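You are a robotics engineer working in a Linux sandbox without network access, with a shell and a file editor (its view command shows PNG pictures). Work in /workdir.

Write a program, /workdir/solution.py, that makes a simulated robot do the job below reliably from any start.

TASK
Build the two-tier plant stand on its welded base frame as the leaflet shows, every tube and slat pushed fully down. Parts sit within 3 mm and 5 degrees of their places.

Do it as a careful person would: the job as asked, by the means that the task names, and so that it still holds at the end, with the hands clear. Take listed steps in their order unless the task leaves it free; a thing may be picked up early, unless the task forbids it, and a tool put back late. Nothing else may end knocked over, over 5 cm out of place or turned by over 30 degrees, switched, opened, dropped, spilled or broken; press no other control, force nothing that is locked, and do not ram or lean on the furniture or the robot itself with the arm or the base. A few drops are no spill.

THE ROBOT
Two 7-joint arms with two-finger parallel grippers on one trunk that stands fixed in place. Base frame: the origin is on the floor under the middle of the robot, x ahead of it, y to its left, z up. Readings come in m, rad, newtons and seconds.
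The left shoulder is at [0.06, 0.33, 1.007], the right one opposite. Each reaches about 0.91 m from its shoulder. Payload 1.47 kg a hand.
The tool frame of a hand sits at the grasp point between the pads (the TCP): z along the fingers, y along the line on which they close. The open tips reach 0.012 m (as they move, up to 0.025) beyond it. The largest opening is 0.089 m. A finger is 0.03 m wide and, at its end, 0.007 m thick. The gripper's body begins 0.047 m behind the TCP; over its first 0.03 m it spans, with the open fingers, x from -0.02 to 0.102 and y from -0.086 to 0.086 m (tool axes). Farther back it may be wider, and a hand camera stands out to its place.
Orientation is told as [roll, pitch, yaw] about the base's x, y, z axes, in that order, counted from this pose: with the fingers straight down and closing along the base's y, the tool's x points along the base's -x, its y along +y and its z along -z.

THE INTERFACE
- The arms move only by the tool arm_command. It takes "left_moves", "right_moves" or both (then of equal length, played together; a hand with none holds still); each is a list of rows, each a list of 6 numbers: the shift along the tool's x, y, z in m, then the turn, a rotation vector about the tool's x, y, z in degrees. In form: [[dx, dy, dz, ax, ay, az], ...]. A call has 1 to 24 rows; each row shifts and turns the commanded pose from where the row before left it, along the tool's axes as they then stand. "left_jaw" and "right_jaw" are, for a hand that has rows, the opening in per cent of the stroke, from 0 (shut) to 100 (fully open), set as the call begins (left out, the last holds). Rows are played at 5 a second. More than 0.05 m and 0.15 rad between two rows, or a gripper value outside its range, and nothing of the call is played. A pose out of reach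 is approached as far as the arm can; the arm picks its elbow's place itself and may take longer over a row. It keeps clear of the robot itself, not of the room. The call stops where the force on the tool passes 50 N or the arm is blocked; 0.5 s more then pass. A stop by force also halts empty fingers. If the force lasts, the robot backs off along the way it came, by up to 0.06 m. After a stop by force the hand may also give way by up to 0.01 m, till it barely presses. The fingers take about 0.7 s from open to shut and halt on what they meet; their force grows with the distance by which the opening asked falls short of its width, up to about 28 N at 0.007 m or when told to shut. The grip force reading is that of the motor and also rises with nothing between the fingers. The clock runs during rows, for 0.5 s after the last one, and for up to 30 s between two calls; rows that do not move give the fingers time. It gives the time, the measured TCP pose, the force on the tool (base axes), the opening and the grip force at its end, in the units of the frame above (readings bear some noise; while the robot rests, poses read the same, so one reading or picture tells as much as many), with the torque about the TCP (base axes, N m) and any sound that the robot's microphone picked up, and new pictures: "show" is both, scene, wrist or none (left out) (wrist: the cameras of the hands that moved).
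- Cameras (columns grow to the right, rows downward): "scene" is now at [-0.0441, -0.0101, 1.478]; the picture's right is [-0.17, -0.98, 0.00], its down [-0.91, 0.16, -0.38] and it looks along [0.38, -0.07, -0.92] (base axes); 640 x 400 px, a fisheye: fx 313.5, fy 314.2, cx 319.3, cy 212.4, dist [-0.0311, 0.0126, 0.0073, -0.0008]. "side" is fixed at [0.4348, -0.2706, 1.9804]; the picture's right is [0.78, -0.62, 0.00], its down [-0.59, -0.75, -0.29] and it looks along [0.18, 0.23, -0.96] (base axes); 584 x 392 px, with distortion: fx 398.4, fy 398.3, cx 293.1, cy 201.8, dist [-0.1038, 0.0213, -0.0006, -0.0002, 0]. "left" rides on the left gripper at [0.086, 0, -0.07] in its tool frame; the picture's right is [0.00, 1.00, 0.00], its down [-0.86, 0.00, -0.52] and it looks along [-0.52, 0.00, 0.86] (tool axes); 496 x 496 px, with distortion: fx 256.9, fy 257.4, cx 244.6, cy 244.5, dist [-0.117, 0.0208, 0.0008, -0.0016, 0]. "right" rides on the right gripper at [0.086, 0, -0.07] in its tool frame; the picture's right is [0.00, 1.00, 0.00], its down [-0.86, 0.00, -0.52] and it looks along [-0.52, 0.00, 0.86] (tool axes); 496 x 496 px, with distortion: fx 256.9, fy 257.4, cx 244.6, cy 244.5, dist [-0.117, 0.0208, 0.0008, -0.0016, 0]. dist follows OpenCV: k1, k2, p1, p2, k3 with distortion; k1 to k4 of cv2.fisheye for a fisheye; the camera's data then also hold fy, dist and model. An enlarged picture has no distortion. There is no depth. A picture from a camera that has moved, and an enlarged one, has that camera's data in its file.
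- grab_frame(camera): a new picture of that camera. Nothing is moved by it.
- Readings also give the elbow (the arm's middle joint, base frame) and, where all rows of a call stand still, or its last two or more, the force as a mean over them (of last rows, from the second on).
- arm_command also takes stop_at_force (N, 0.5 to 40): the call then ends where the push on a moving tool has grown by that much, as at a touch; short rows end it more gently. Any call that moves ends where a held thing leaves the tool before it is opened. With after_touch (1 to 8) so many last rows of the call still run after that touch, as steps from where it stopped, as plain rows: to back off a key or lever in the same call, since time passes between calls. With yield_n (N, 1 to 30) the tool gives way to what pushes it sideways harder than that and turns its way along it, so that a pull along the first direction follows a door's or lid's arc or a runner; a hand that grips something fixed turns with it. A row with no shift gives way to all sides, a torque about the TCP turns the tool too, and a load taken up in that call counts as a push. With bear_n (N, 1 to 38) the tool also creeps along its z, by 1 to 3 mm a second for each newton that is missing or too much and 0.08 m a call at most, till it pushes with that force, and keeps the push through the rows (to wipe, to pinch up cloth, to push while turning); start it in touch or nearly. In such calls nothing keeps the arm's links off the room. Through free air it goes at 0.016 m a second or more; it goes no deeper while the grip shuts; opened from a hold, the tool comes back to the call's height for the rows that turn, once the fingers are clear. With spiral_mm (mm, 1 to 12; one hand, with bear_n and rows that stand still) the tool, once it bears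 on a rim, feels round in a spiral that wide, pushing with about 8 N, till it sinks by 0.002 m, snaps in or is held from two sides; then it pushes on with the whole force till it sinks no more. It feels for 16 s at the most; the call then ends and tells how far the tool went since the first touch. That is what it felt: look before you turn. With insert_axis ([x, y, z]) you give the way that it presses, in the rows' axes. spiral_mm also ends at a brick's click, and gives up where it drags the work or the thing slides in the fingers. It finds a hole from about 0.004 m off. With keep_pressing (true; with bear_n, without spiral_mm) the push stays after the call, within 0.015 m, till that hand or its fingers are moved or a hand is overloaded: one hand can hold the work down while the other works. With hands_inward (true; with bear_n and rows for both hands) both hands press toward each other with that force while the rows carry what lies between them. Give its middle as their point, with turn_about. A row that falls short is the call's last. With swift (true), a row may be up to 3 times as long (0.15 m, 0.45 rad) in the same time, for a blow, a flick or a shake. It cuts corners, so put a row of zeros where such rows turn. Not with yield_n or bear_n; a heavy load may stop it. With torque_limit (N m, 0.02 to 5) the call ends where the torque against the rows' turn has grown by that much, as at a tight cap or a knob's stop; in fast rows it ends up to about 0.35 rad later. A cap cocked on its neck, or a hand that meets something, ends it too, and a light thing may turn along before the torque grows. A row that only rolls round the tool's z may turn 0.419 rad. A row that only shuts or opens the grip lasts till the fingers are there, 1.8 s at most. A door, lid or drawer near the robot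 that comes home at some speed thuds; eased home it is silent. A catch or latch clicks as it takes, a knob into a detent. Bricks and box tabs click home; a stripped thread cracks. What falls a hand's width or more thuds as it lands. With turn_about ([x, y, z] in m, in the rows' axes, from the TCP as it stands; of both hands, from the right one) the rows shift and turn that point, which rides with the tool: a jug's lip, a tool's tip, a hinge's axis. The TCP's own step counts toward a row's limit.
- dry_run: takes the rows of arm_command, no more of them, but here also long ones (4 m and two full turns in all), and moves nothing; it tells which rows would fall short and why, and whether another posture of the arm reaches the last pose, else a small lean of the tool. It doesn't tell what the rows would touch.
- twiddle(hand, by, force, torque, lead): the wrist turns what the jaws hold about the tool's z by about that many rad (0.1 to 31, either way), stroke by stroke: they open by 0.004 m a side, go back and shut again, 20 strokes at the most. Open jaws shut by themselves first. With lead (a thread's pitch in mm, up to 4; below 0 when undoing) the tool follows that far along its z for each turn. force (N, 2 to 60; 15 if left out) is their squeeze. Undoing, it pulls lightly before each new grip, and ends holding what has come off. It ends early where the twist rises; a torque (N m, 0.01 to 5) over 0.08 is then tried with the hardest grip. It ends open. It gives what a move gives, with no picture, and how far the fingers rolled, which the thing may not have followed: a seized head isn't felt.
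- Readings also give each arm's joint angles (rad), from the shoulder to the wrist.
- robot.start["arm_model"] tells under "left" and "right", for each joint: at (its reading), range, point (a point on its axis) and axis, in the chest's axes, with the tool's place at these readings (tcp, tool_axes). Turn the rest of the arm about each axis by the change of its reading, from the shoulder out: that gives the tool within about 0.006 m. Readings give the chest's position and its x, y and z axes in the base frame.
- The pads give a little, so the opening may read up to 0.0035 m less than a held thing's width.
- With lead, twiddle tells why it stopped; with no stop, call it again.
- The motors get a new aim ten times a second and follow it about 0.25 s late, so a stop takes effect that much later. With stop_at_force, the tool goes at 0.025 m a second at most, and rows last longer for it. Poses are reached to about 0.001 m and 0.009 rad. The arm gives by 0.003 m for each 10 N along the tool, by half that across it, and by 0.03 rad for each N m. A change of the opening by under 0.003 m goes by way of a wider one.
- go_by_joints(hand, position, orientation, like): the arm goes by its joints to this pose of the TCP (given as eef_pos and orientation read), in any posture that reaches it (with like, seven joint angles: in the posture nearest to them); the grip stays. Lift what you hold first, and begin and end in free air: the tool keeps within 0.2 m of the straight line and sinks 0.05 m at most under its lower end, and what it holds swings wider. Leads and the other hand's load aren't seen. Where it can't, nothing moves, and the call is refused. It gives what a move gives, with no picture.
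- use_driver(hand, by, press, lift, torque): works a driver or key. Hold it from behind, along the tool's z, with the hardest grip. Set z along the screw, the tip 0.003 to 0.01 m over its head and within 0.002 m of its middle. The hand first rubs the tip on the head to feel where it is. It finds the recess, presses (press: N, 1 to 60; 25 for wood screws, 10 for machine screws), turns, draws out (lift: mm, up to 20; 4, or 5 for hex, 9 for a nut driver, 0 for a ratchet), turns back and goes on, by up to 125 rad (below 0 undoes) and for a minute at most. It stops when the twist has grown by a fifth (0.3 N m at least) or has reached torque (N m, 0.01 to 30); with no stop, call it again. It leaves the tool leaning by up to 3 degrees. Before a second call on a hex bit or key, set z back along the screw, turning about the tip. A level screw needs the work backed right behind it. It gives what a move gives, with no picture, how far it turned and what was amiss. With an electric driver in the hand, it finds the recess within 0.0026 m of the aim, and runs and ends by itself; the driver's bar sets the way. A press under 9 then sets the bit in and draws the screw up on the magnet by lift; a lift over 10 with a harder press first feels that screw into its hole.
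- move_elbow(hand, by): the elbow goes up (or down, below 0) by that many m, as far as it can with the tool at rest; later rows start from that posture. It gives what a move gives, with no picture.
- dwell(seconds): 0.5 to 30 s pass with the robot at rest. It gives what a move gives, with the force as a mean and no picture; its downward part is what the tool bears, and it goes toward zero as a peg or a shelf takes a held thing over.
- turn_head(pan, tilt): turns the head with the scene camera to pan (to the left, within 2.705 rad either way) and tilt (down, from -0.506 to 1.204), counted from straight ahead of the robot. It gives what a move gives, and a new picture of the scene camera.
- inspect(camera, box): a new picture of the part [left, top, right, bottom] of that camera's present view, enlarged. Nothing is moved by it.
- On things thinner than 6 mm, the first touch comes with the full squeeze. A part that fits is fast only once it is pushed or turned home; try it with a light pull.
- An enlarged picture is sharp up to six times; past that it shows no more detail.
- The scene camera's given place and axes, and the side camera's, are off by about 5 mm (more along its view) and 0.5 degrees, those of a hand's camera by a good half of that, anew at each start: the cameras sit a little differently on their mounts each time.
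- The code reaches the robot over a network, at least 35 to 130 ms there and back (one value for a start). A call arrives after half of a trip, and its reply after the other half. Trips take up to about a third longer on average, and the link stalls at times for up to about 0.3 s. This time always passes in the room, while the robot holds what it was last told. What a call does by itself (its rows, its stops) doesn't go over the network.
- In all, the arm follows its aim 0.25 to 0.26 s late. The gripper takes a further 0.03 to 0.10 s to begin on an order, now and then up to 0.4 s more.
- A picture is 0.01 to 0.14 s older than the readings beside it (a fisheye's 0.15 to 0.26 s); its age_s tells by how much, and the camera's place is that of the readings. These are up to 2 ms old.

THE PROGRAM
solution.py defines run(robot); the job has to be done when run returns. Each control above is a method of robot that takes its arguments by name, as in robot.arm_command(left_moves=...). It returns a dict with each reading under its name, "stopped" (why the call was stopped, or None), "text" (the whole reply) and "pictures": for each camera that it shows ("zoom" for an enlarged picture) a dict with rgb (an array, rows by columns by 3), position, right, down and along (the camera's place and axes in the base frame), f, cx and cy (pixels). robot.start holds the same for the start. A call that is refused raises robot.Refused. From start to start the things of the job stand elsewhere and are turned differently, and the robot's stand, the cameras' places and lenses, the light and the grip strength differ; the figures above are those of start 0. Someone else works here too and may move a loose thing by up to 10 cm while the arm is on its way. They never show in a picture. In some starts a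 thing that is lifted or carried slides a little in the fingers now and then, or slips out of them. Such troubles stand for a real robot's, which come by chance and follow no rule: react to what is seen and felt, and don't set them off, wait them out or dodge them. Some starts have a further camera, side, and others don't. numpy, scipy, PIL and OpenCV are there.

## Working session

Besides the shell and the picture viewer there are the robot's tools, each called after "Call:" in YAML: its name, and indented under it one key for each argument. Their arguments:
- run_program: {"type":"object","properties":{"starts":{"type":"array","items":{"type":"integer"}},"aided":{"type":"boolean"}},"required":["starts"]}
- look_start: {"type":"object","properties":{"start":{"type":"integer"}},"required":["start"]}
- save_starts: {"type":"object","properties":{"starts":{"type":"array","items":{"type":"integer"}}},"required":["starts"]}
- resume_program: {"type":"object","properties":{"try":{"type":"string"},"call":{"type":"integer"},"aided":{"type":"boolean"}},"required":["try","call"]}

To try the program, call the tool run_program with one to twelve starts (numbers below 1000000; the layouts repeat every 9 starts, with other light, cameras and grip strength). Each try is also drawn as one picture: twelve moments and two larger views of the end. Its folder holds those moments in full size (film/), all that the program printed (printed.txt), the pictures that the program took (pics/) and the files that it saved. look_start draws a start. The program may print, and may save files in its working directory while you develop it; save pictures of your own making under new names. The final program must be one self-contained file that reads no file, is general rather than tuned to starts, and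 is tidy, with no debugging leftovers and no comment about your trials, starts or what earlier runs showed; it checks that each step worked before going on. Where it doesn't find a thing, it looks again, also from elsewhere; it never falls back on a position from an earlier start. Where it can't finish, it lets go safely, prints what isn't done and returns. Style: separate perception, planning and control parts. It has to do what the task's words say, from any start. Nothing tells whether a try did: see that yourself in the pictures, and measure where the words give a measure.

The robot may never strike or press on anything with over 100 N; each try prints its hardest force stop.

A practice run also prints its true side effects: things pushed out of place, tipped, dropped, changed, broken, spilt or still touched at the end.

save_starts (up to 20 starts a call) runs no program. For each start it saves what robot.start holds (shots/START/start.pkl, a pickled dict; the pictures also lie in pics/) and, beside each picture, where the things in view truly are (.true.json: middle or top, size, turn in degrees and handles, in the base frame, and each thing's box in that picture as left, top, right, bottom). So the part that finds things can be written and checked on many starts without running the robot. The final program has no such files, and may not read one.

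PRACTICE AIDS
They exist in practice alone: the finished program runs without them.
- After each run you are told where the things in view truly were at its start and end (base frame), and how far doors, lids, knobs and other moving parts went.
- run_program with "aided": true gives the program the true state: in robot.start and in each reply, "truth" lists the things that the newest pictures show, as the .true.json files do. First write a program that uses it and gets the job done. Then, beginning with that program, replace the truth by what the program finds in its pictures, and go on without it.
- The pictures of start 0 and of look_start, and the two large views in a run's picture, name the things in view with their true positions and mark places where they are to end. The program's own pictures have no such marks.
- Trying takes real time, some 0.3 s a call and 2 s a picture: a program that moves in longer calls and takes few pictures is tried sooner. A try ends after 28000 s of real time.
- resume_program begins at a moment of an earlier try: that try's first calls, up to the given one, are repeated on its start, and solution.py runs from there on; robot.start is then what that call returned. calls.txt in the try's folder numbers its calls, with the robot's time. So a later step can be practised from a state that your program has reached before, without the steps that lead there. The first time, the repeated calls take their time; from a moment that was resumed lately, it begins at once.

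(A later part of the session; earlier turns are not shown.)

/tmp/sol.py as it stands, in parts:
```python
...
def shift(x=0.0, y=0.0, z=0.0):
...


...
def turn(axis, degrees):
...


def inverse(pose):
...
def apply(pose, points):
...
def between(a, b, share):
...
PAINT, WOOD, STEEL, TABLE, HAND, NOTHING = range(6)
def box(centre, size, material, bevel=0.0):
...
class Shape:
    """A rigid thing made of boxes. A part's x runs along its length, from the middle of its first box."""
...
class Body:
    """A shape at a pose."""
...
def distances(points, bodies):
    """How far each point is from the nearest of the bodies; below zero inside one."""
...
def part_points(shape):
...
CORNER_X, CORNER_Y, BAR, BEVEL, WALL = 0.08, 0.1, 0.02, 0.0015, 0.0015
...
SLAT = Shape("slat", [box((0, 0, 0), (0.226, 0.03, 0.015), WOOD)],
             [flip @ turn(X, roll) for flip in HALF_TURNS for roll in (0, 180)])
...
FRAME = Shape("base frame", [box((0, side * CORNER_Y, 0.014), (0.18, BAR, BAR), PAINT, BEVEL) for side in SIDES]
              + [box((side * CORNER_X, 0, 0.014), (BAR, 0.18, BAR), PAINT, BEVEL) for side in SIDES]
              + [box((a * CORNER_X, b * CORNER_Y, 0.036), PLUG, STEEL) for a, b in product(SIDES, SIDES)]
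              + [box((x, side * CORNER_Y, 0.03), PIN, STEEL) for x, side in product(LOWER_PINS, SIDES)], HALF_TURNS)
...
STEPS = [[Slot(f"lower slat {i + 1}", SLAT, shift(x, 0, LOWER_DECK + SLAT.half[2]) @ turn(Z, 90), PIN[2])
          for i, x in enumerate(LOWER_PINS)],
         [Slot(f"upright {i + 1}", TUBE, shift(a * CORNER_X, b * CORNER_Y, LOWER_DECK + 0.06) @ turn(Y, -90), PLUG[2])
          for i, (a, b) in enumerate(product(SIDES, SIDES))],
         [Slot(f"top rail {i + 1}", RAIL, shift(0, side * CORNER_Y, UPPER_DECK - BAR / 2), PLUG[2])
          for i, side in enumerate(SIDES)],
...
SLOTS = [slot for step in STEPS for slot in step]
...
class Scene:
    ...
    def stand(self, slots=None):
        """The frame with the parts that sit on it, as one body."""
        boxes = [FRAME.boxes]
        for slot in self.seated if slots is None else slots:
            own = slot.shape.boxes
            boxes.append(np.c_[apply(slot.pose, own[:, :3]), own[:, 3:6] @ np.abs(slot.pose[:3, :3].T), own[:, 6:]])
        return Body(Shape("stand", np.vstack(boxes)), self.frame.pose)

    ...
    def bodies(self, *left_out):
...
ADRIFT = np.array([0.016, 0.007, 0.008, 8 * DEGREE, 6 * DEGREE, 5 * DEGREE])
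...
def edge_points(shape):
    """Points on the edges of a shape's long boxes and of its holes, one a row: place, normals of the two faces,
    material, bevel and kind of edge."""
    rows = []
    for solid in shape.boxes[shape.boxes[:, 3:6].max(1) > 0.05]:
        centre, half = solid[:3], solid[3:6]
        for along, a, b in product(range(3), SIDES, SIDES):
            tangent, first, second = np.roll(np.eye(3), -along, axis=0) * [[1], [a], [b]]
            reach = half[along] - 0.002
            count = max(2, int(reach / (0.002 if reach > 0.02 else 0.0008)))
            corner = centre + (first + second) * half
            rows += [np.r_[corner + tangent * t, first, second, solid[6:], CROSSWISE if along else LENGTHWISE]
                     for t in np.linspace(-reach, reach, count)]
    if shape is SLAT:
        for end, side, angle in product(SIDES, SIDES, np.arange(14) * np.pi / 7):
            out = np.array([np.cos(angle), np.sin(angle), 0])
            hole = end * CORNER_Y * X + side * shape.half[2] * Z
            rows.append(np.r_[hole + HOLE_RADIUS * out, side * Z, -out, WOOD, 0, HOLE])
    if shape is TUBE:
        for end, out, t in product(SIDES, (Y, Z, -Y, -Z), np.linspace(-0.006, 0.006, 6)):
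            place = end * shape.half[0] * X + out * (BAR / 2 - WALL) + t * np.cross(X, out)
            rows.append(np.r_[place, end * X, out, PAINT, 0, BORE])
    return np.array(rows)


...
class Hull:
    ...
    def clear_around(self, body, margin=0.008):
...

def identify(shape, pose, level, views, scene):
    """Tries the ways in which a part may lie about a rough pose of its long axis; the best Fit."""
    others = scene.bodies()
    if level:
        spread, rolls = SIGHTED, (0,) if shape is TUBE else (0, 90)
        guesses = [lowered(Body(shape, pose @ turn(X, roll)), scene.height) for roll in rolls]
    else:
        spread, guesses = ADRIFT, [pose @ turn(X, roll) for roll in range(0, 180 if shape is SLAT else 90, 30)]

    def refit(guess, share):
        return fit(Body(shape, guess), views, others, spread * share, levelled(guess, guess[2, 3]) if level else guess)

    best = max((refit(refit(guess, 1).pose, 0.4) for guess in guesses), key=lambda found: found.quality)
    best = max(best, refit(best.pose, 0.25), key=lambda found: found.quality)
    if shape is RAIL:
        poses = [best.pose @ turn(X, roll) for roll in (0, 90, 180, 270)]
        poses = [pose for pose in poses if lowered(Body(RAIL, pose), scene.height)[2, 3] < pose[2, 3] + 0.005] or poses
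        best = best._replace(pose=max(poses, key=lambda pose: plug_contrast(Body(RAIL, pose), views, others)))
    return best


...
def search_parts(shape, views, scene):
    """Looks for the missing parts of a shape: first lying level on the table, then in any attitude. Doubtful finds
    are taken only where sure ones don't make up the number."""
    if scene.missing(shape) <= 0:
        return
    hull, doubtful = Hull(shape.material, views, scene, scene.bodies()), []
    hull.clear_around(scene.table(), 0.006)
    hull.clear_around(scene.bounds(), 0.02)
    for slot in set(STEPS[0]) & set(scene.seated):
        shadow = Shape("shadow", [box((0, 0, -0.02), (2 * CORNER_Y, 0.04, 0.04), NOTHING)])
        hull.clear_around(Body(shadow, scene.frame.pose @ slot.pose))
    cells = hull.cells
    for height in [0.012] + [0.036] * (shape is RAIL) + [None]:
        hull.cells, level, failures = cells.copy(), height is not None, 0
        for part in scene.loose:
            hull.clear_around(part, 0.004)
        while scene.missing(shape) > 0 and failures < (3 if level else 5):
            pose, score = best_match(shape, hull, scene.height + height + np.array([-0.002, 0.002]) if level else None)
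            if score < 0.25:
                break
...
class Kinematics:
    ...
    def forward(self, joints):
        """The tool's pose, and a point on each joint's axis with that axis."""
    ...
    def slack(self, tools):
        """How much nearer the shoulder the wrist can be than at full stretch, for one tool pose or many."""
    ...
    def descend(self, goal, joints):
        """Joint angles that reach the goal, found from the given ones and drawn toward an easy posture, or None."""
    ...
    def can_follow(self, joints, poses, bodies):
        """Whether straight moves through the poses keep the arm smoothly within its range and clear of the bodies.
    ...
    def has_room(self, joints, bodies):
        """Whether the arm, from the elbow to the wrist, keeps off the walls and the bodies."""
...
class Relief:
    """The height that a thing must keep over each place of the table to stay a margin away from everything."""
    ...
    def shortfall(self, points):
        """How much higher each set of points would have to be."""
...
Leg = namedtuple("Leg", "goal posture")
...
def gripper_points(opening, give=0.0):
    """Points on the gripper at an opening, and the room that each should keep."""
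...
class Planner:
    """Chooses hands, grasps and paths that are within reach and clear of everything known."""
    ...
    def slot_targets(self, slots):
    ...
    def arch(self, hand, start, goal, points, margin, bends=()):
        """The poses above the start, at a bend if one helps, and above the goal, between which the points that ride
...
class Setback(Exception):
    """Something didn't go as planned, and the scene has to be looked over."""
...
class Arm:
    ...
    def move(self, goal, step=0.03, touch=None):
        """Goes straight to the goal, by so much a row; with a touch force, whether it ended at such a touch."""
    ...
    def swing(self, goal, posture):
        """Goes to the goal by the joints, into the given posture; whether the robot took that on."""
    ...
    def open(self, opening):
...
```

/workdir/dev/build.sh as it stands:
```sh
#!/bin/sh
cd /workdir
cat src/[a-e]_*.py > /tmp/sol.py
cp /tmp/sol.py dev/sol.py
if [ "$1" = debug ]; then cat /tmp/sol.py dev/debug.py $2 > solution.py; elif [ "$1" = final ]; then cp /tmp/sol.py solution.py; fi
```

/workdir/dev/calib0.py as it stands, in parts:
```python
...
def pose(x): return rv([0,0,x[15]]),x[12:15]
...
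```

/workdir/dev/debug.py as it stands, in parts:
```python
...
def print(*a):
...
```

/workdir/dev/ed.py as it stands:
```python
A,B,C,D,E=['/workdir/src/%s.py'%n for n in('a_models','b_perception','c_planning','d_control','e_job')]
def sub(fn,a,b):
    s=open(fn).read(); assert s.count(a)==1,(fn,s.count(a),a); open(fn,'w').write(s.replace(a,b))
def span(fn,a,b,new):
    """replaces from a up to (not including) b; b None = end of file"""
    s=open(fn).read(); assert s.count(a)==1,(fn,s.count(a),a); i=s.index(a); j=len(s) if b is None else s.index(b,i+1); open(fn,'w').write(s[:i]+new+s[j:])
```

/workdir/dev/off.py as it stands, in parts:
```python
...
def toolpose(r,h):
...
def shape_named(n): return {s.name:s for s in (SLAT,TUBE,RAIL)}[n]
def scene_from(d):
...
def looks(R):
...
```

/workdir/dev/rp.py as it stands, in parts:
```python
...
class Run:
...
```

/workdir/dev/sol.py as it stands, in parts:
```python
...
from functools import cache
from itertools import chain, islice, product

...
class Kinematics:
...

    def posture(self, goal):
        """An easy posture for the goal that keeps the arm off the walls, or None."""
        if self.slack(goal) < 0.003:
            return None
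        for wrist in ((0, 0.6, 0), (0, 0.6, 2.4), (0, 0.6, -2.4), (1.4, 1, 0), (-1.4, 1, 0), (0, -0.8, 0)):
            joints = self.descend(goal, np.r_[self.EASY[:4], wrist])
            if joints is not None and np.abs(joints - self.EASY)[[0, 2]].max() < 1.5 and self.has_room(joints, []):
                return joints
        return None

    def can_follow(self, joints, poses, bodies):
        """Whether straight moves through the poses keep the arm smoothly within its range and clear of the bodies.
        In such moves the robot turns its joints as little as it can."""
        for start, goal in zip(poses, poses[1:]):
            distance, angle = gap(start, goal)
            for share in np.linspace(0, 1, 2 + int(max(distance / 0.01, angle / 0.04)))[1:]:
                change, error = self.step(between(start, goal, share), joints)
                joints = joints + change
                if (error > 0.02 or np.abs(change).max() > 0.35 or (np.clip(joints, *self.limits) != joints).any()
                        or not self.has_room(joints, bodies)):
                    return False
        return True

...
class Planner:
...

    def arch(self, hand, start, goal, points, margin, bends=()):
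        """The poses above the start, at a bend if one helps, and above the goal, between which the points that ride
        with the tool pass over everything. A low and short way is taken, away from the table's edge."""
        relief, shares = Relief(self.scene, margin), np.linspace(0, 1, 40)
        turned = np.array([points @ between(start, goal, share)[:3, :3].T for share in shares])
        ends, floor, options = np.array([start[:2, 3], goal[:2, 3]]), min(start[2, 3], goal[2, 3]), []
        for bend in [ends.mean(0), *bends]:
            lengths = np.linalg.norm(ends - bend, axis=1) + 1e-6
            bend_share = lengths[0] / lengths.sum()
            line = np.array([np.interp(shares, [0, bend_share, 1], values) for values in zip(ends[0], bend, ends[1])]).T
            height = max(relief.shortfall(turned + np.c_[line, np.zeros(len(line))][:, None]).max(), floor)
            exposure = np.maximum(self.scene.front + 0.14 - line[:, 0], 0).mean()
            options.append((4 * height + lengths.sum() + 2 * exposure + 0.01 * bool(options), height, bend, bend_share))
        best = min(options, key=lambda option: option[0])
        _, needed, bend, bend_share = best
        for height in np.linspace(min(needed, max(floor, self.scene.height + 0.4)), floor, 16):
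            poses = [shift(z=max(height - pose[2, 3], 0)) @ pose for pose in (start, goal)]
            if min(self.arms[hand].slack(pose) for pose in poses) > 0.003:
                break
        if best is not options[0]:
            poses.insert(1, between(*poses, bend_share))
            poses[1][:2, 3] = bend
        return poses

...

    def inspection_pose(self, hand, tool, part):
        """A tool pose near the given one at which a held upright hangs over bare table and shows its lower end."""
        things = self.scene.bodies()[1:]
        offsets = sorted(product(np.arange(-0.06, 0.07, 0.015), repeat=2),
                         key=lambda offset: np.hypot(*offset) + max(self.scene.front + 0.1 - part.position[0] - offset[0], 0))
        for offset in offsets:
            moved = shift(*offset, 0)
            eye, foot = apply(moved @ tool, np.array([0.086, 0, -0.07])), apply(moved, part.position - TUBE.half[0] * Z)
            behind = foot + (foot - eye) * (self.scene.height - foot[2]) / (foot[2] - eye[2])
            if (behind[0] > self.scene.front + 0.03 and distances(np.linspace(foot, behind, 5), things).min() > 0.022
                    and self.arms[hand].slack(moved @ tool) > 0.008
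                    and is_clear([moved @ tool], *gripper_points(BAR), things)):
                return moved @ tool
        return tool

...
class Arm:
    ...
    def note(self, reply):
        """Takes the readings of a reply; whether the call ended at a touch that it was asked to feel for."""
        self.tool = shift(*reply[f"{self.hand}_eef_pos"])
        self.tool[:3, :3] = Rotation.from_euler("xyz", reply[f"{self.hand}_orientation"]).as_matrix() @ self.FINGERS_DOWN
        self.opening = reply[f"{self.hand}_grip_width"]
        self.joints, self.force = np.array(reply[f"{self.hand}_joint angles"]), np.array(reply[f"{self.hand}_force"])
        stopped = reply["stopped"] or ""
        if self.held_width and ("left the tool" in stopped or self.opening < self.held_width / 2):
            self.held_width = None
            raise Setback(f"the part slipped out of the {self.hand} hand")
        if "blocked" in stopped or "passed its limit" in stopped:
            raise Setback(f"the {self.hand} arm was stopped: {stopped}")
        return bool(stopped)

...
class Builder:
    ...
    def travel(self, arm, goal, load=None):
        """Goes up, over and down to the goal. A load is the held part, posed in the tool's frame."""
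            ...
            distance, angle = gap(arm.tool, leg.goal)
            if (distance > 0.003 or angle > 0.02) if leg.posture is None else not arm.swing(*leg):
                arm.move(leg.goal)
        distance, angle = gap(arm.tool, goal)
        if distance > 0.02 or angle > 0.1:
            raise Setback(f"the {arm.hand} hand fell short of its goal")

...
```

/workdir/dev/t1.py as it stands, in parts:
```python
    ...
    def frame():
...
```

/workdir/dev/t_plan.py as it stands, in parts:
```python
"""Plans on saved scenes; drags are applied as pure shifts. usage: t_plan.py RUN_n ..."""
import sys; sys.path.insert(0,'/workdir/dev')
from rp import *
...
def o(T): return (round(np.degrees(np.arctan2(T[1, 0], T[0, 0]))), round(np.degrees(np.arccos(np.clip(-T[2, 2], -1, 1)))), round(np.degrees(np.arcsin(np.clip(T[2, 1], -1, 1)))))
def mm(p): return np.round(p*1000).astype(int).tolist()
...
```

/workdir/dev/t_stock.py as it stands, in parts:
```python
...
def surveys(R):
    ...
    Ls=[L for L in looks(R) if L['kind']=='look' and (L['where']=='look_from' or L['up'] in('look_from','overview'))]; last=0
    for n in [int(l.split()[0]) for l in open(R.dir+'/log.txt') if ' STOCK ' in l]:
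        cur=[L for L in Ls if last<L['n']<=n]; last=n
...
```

View /tmp/miss_012_start16_228.png

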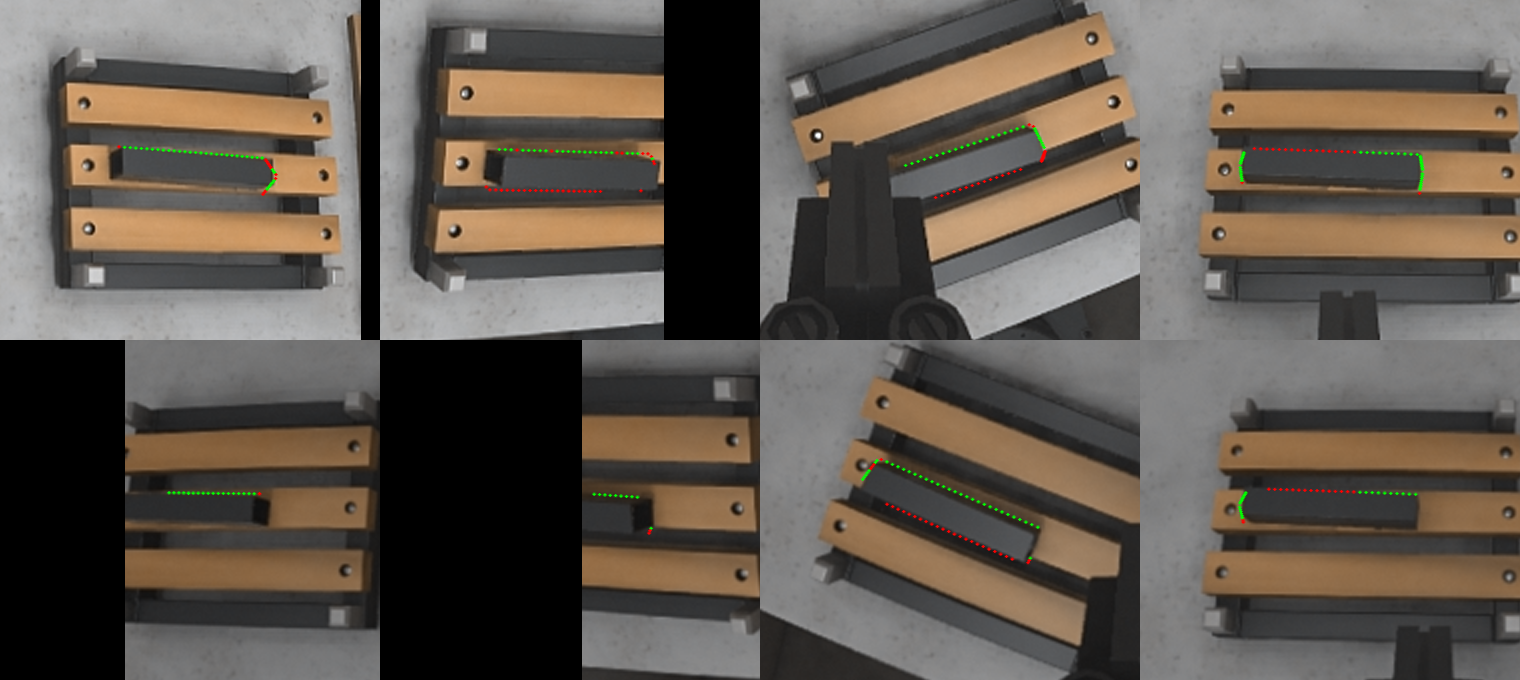

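```bash
cd /workdir && export OMP_NUM_THREADS=1 OPENBLAS_NUM_THREADS=1 && python3 - <<'EOF'
import sys; sys.path.insert(0,'dev')
from ed import *
# ---- carrying
span(C,'    def posture(self, goal):','    def can_follow','''    def postures(self, goal):
        """Easy postures for the goal that keep the arm off the walls."""
        wrists = ((0, 0.6, 0), (0, 0.6, 2.4), (0, 0.6, -2.4), (1.4, 1, 0), (-1.4, 1, 0), (0, -0.8, 0))
        for wrist in wrists if self.slack(goal) > 0.003 else []:
            joints = self.descend(goal, np.r_[self.EASY[:4], wrist])
            if joints is not None and np.abs(joints - self.EASY)[[0, 2]].max() < 1.5 and self.has_room(joints, []):
                yield joints

    def posture(self, goal):
        return next(self.postures(goal), None)

''')
span(C,'    def arch(self','    def inspection_pose','''    def arch(self, hand, way, points, relief):
        """The poses of a way, raised until the points that ride with the tool pass over everything, as far as the
        arm can reach; and a cost, which is less for a low and short way that keeps from the table's edge."""
        steps = np.array([between(a, b, share) for a, b in pairwise(way) for share in np.linspace(0, 1, 25)])
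        level, floor = steps[:, :3, 3] * [1, 1, 0], min(way[0][2, 3], way[-1][2, 3])
        needed = max(relief.shortfall(points @ steps[:, :3, :3].transpose(0, 2, 1) + level[:, None]).max(), floor)
        lengths = np.linalg.norm(np.diff(level, axis=0), axis=1) + 1e-6
        exposure = np.average(np.maximum(self.scene.front + 0.14 - level[1:, 0], 0), weights=lengths)
        for height in np.linspace(min(needed, max(floor, self.scene.height + 0.4)), floor, 16):
            poses = [shift(z=height - pose[2, 3]) @ pose for pose in way]
            poses[0], poses[-1] = (max(poses[end], way[end], key=lambda pose: pose[2, 3]) for end in (0, -1))
            if min(self.arms[hand].slack(poses[end]) for end in (0, -1)) > 0.003:
                break
        return poses, 4 * needed + 20 * max(needed - height, 0) + lengths.sum() + 2 * exposure + 0.01 * len(way)

    def ways(self, hand, joints, start, goal, points, bends):
        """Poses through which the tool may go over to the goal: on the best of the bent ways, straight, or turning
        as it would if all joints turned evenly."""
        arm, relief, direct = self.arms[hand], Relief(self.scene, 0.015), [start, goal]
        bent = []
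        for bend in bends:
            lengths = [np.linalg.norm(pose[:2, 3] - bend) + 1e-6 for pose in direct]
            middle = between(start, goal, lengths[0] / sum(lengths))
            bent.append([start, shift(*(bend - middle[:2, 3])) @ middle, goal])
        yield min((self.arch(hand, way, points, relief) for way in [direct] + bent), key=lambda arch: arch[1])[0]
        yield self.arch(hand, direct, points, relief)[0]
        shares = (0.2, 0.4, 0.6, 0.8)
        for posture in arm.postures(goal):
            swung = [arm.forward(joints + share * (posture - joints))[0] for share in shares]
            offsets = [between(start, goal, share)[:3, 3] - pose[:3, 3] for share, pose in zip(shares, swung)]
            for straightness in (1, 0.5, 0):
                middle = [shift(*(straightness * offset)) @ pose for offset, pose in zip(offsets, swung)]
                poses = self.arch(hand, [start, *middle, goal], points, relief)[0]
                if all(relief.shortfall(apply(pose, points)) < 0.005 for pose in poses):
                    yield poses

    def route(self, hand, joints, start, goal, opening, load=None):
        """The Legs that lead up, over and down to the goal. An empty hand swings over into an easy posture; a load,
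        posed in the tool's frame, is carried in straight moves where the arm can make them."""
        arm, points, bends = self.arms[hand], gripper_points(round(opening, 2))[0], []
        posture = arm.posture(goal)
        if load:
            points = np.r_[points[points[:, 2] > -0.15][::2], points[points[:, 2] <= -0.15],
                           apply(load.pose, part_points(load.shape))]
            bends = np.array(list(product(np.arange(0.58, 0.76, 0.025), np.arange(-0.36, 0.37, 0.04))))
        if load or posture is None or np.abs(posture - joints).max() < 0.5:
            for poses in self.ways(hand, joints, start, goal, points, bends):
                if arm.can_follow(joints, [start, *poses, goal], self.scene.bodies()):
                    return [Leg(pose, None) for pose in [*poses, goal]]
        up, over = self.arch(hand, [start, goal], points, Relief(self.scene, 0.06))[0]
        return [Leg(up, None), Leg(over, posture), Leg(goal, None)]

''')
sub(A,'import chain, islice, product','import chain, islice, pairwise, product')
sub(E,'''            if (distance > 0.003 or angle > 0.02) if leg.posture is None else not arm.swing(*leg):
                arm.move(leg.goal)
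''','''            if leg.posture is not None and arm.swing(*leg):
                continue
            if leg.posture is not None and load:
                raise Setback(f"the {arm.hand} arm has no way to carry the {load.shape.name} there")
            if distance > 0.003 or angle > 0.02:
                arm.move(leg.goal)
''')
EOF
dev/build.sh; cat > dev/t_route.py <<'EOF'
"""Re-plans recorded loaded carries. usage: t_route.py RUN[:from] ..."""
import sys,re,ast; sys.path.insert(0,'/workdir/dev')
from t_plan import *
for a in sys.argv[1:]:
    name,*n0=a.split(':'); R=Run(name); Ls=[L for L in looks(R) if L['kind']=='look' and L['where']=='pick_up' and L['load']]
    for l in open(R.dir+'/log.txt'):
        if ' MOVE ' in l: mv=l
        if '  route ' not in l or int(l.split()[0])<int(n0[0] if n0 else 0): continue
        n=int(l.split()[0]); L=[L for L in Ls if L['n']<=n][-1]; sc=scene_from(L['scene']); pl=Planner(R.rec[0][2],sc); h=L['hand']; r=R.rec[n][2]
        old=ast.literal_eval(l[l.index('['):l.rindex(']')+1]); load=Body(shape_named(L['load'][0]),L['load'][1])
        m=re.search(r"'->', '([^']*)', \(([^)]*)\)",mv)
        if not m: continue
        slot=[s for s in SLOTS if s.name==m.group(1)][0]; want=np.array(ast.literal_eval(m.group(2)))
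        goal=min((t.pose@inverse(load.pose) for t in pl.slot_targets([slot])),key=lambda T:np.abs((np.array(o(T))-want+180)%360-180)[[1,2]].sum()+0.1*np.abs((o(T)[0]-want[0]+180)%360-180)+1000*np.linalg.norm(T[:2,3]-np.array(old[-1][0][:2])/1000))
        goal[:3,3]=np.array(old[-1][0])/1000; t=time.process_time()
        legs=pl.route(h,np.array(r[h+'_joint angles']),toolpose(r,h),goal,r[h+'_grip_width'],load)
        print(name,n,load.shape.name,'old',[p for p,_ in old[:-1]],'J' if any(j for _,j in old) else '','\n      new',[mm(g.goal[:3,3]) for g in legs[:-1]],'J' if any(g.posture is not None for g in legs) else '','%.1fs'%(time.process_time()-t))
EOF
python3 dev/t_route.py 012_start18:240 012_start19:440 012_start15:320 | cut -c1-190
```

```text
012_start18 250 upright old [[612, -266, 883], [607, -153, 915]]  
      new [[612, -266, 883], [607, -153, 915]]  2.4s
012_start18 271 top rail old [[732, -203, 946], [653, 101, 958]]  
      new [[732, -203, 946], [653, 101, 958]]  2.9s
012_start18 292 top rail old [[733, -267, 947], [654, -100, 959]]  
      new [[733, -267, 946], [654, -100, 959]]  2.2s
012_start18 327 top rail old [[738, -268, 1014], [659, -111, 1014]] J 
      new [[738, -268, 957], [722, -236, 957], [706, -205, 957], [691, -174, 957], [675, -142, 957], [659, -111, 957]]  2.9s
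012_start18 366 top rail old [[723, -255, 1017], [661, -111, 1017]] J 
      new [[723, -255, 958], [711, -226, 958], [698, -198, 958], [686, -169, 958], [673, -140, 958], [661, -111, 958]]  2.6s
012_start18 406 top rail old [[712, -238, 1017], [660, -111, 1017]] J 
      new [[712, -238, 957], [702, -212, 957], [691, -187, 957], [681, -162, 957], [670, -136, 957], [660, -111, 957]]  2.7s
012_start18 444 top rail old [[702, -224, 1014], [660, -111, 1014]] J 
      new [[702, -224, 955], [694, -202, 955], [685, -179, 955], [677, -156, 955], [668, -134, 955], [660, -111, 955]]  3.0s
012_start18 482 top rail old [[700, -220, 999], [657, -108, 999]] J 
      new [[700, -220, 955], [691, -198, 955], [683, -175, 955], [674, -153, 955], [666, -130, 955], [657, -108, 955]]  2.8s
012_start18 520 top rail old [[694, -212, 1013], [660, -111, 1013]] J 
      new [[694, -212, 955], [687, -192, 955], [680, -172, 955], [673, -152, 955], [667, -131, 955], [660, -111, 955]]  3.4s
012_start18 558 top rail old [[692, -209, 949], [657, -118, 949]] J 
      new [[692, -209, 956], [685, -191, 956], [678, -173, 956], [671, -154, 956], [664, -136, 956], [657, -118, 956]]  2.6s
012_start18 596 top rail old [[689, -205, 963], [659, -118, 963]] J 
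      new [[689, -205, 958], [683, -188, 958], [677, -170, 958], [671, -153, 958], [665, -135, 958], [659, -118, 958]]  2.5s
012_start19 453 top rail old [[732, -195, 946], [653, 119, 958]]  
      new [[732, -195, 946], [653, 119, 958]]  2.2s
012_start19 477 top rail old [[739, -259, 946], [653, -82, 958]]  
      new [[739, -259, 946], [653, -82, 958]]  2.1s
012_start19 513 top rail old [[648, -146, 1008], [701, -104, 1008]] J 
      new [[648, -146, 974], [659, -138, 974], [669, -129, 974], [680, -121, 974], [690, -112, 974], [701, -104, 974]]  2.7s
012_start15 321 top rail old [[570, -154, 944], [606, -77, 945]]  
      new [[570, -154, 945], [606, -77, 945]]  2.4s
012_start15 369 slat old [[772, 372, 961], [727, 9, 973]]  
      new [[772, 372, 961], [727, 9, 973]]  2.3s
012_start15 391 slat old [[851, -372, 965], [730, -280, 968], [680, 0, 974]]  
      new [[851, -372, 965], [730, -280, 965], [680, 0, 974]]  2.2s
012_start15 414 slat old [[753, -433, 967], [634, -2, 975]]  
      new [[753, -433, 966], [634, -2, 975]]  2.3s
012_start15 437 slat old [[821, 480, 966], [588, 8, 975]]  
      new [[821, 480, 966], [588, 8, 975]]  2.3s
012_start15 471 slat old [[820, 486, 965], [589, 9, 974]]  
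      new [[820, 486, 965], [589, 9, 974]]  2.3s
```

```bash
cd /workdir && export OMP_NUM_THREADS=1 OPENBLAS_NUM_THREADS=1 && python3 - <<'EOF'
import sys; sys.path.insert(0,'dev')
from ed import *
sub(C,'''            points = np.r_[points[points[:, 2] > -0.15][::2], points[points[:, 2] <= -0.15],
                           apply(load.pose, part_points(load.shape))]
''','''            points = np.r_[points, apply(load.pose, part_points(load.shape))][::2]
''')
sub(A,'''        """The frame with the parts that sit on it, as one body."""
        boxes = [FRAME.boxes]
        for slot in self.seated if slots is None else slots:
            own = slot.shape.boxes
            boxes.append(np.c_[apply(slot.pose, own[:, :3]), own[:, 3:6] @ np.abs(slot.pose[:3, :3].T), own[:, 6:]])
''','''        """The frame with the parts that sit on it and the deep shade under the lower slats, as one body."""
        boxes = [FRAME.boxes]
        for slot in self.seated if slots is None else slots:
            own = slot.shape.boxes
            boxes.append(np.c_[apply(slot.pose, own[:, :3]), own[:, 3:6] @ np.abs(slot.pose[:3, :3].T), own[:, 6:]])
            if slot in STEPS[0]:
                boxes.append(box((slot.pose[0, 3], 0, 0), (0.05, 2 * CORNER_Y, 0.001), NOTHING))
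''')
sub(B,'''    for solid in shape.boxes[shape.boxes[:, 3:6].max(1) > 0.05]:''','''    for solid in shape.boxes[(shape.boxes[:, 3:6].max(1) > 0.05) & (shape.boxes[:, 6] != NOTHING)]:''')
sub(B,'''    for slot in set(STEPS[0]) & set(scene.seated):
        shadow = Shape("shadow", [box((0, 0, -0.02), (2 * CORNER_Y, 0.04, 0.04), NOTHING)])
        hull.clear_around(Body(shadow, scene.frame.pose @ slot.pose))
''','''    hull.clear_around(scene.stand(), 0.002)
''')
sub(B,'''def identify(shape, pose, level, views, scene):''','''def rested(body, others):
    """The pose at which a body, let down from a little higher, comes to rest; its own if there is none close by."""
    drops, points = np.arange(-0.014, 0.04, 0.002), apply(body.pose, part_points(body.shape))
    room = distances((points - drops[:, None, None] * Z).reshape(-1, 3), others).reshape(len(drops), -1).min(1)
    first = np.argmax(room < -0.001)
    return shift(z=-drops[first - 1]) @ body.pose if first else body.pose


def identify(shape, pose, level, views, scene):''')
sub(B,'''        spread, guesses = ADRIFT, [pose @ turn(X, roll) for roll in range(0, 180 if shape is SLAT else 90, 30)]
''','''        spread, guesses = ADRIFT, [pose @ turn(X, roll) for roll in range(0, 180 if shape is SLAT else 90, 30)]
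        guesses += [rested(Body(shape, guess), others) for guess in guesses[::3]]
''')
EOF
dev/build.sh; python3 dev/t_miss.py 012_start16:228 012_start16:355 012_start16:374 | cut -c1-150
```

```text
== 012_start16:228
   upright L [ 634. -107.  752.] [-10.   1.   0.] s0.53 -> [ 633. -105.  750.] q0.06 m0.86 n15 False
   upright L [750.  59. 752.] [ 1. 10.  0.] s0.51 -> [742.  52. 749.] q0.46 m0.50 n104 False
   upright L [745. -57. 752.] [ 1. 10.  0.] s0.43 -> [737. -40. 750.] q0.23 m0.54 n67 False
   upright F [652.  32. 804.] [ 0. 10.  1.] s1.00 -> [654.  38. 789.] q0.77 m0.12 n134 False
   upright F [874. 544. 801.] [-3.  6. -8.] s0.72 -> [875. 546. 816.] q0.77 m0.04 n76 False
   upright F [720. 540. 808.] [-2.  6. -8.] s0.73 -> [719. 545. 818.] q0.83 m0.02 n76 False
   upright F [822. 545. 802.] [-3.  6. -7.] s0.79 -> [822. 550. 811.] q0.77 m0.04 n76 False
   upright F [905. 548. 797.] [-3.  6. -8.] s0.72 -> [905. 551. 809.] q0.77 m0.04 n76 False
MISSED upright [0.653, 0.038, 0.789] -159.0 90 | near truth [626.  39. 779.] [10.  0. -0.] q0.00 m0.00 n0 False
== 012_start16:355
   upright L [ 661. -107.  752.] [-10.   1.   0.] s0.65 -> [663. -95. 750.] q0.12 m0.50 n13 False
   upright L [749.  63. 752.] [ 1. 10.  0.] s0.51 -> [742.  47. 750.] q0.54 m0.38 n51 False
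   upright L [664. 130. 752.] [-10.   2.   0.] s0.35 -> [676. 118. 750.] q0.18 m0.50 n8 False
   upright F [652.  36. 800.] [ 0. 10.  0.] s1.00 -> [654.  38. 789.] q0.81 m0.13 n114 True
== 012_start16:374
   upright L [749.  63. 752.] [ 1. 10.  0.] s0.56 -> [739.  64. 750.] q0.32 m0.17 n67 False
   upright L [703. -99. 752.] [10.  1.  0.] s0.53 -> [671. -90. 750.] q0.00 m0.00 n0 False
   upright L [690. 133. 752.] [10. -1.  0.] s0.39 -> [687. 125. 750.] q0.30 m0.56 n20 False
   upright F [654.  34. 794.] [ 0. 10.  1.] s1.00 -> [653.  38. 789.] q0.89 m0.03 n84 True
```

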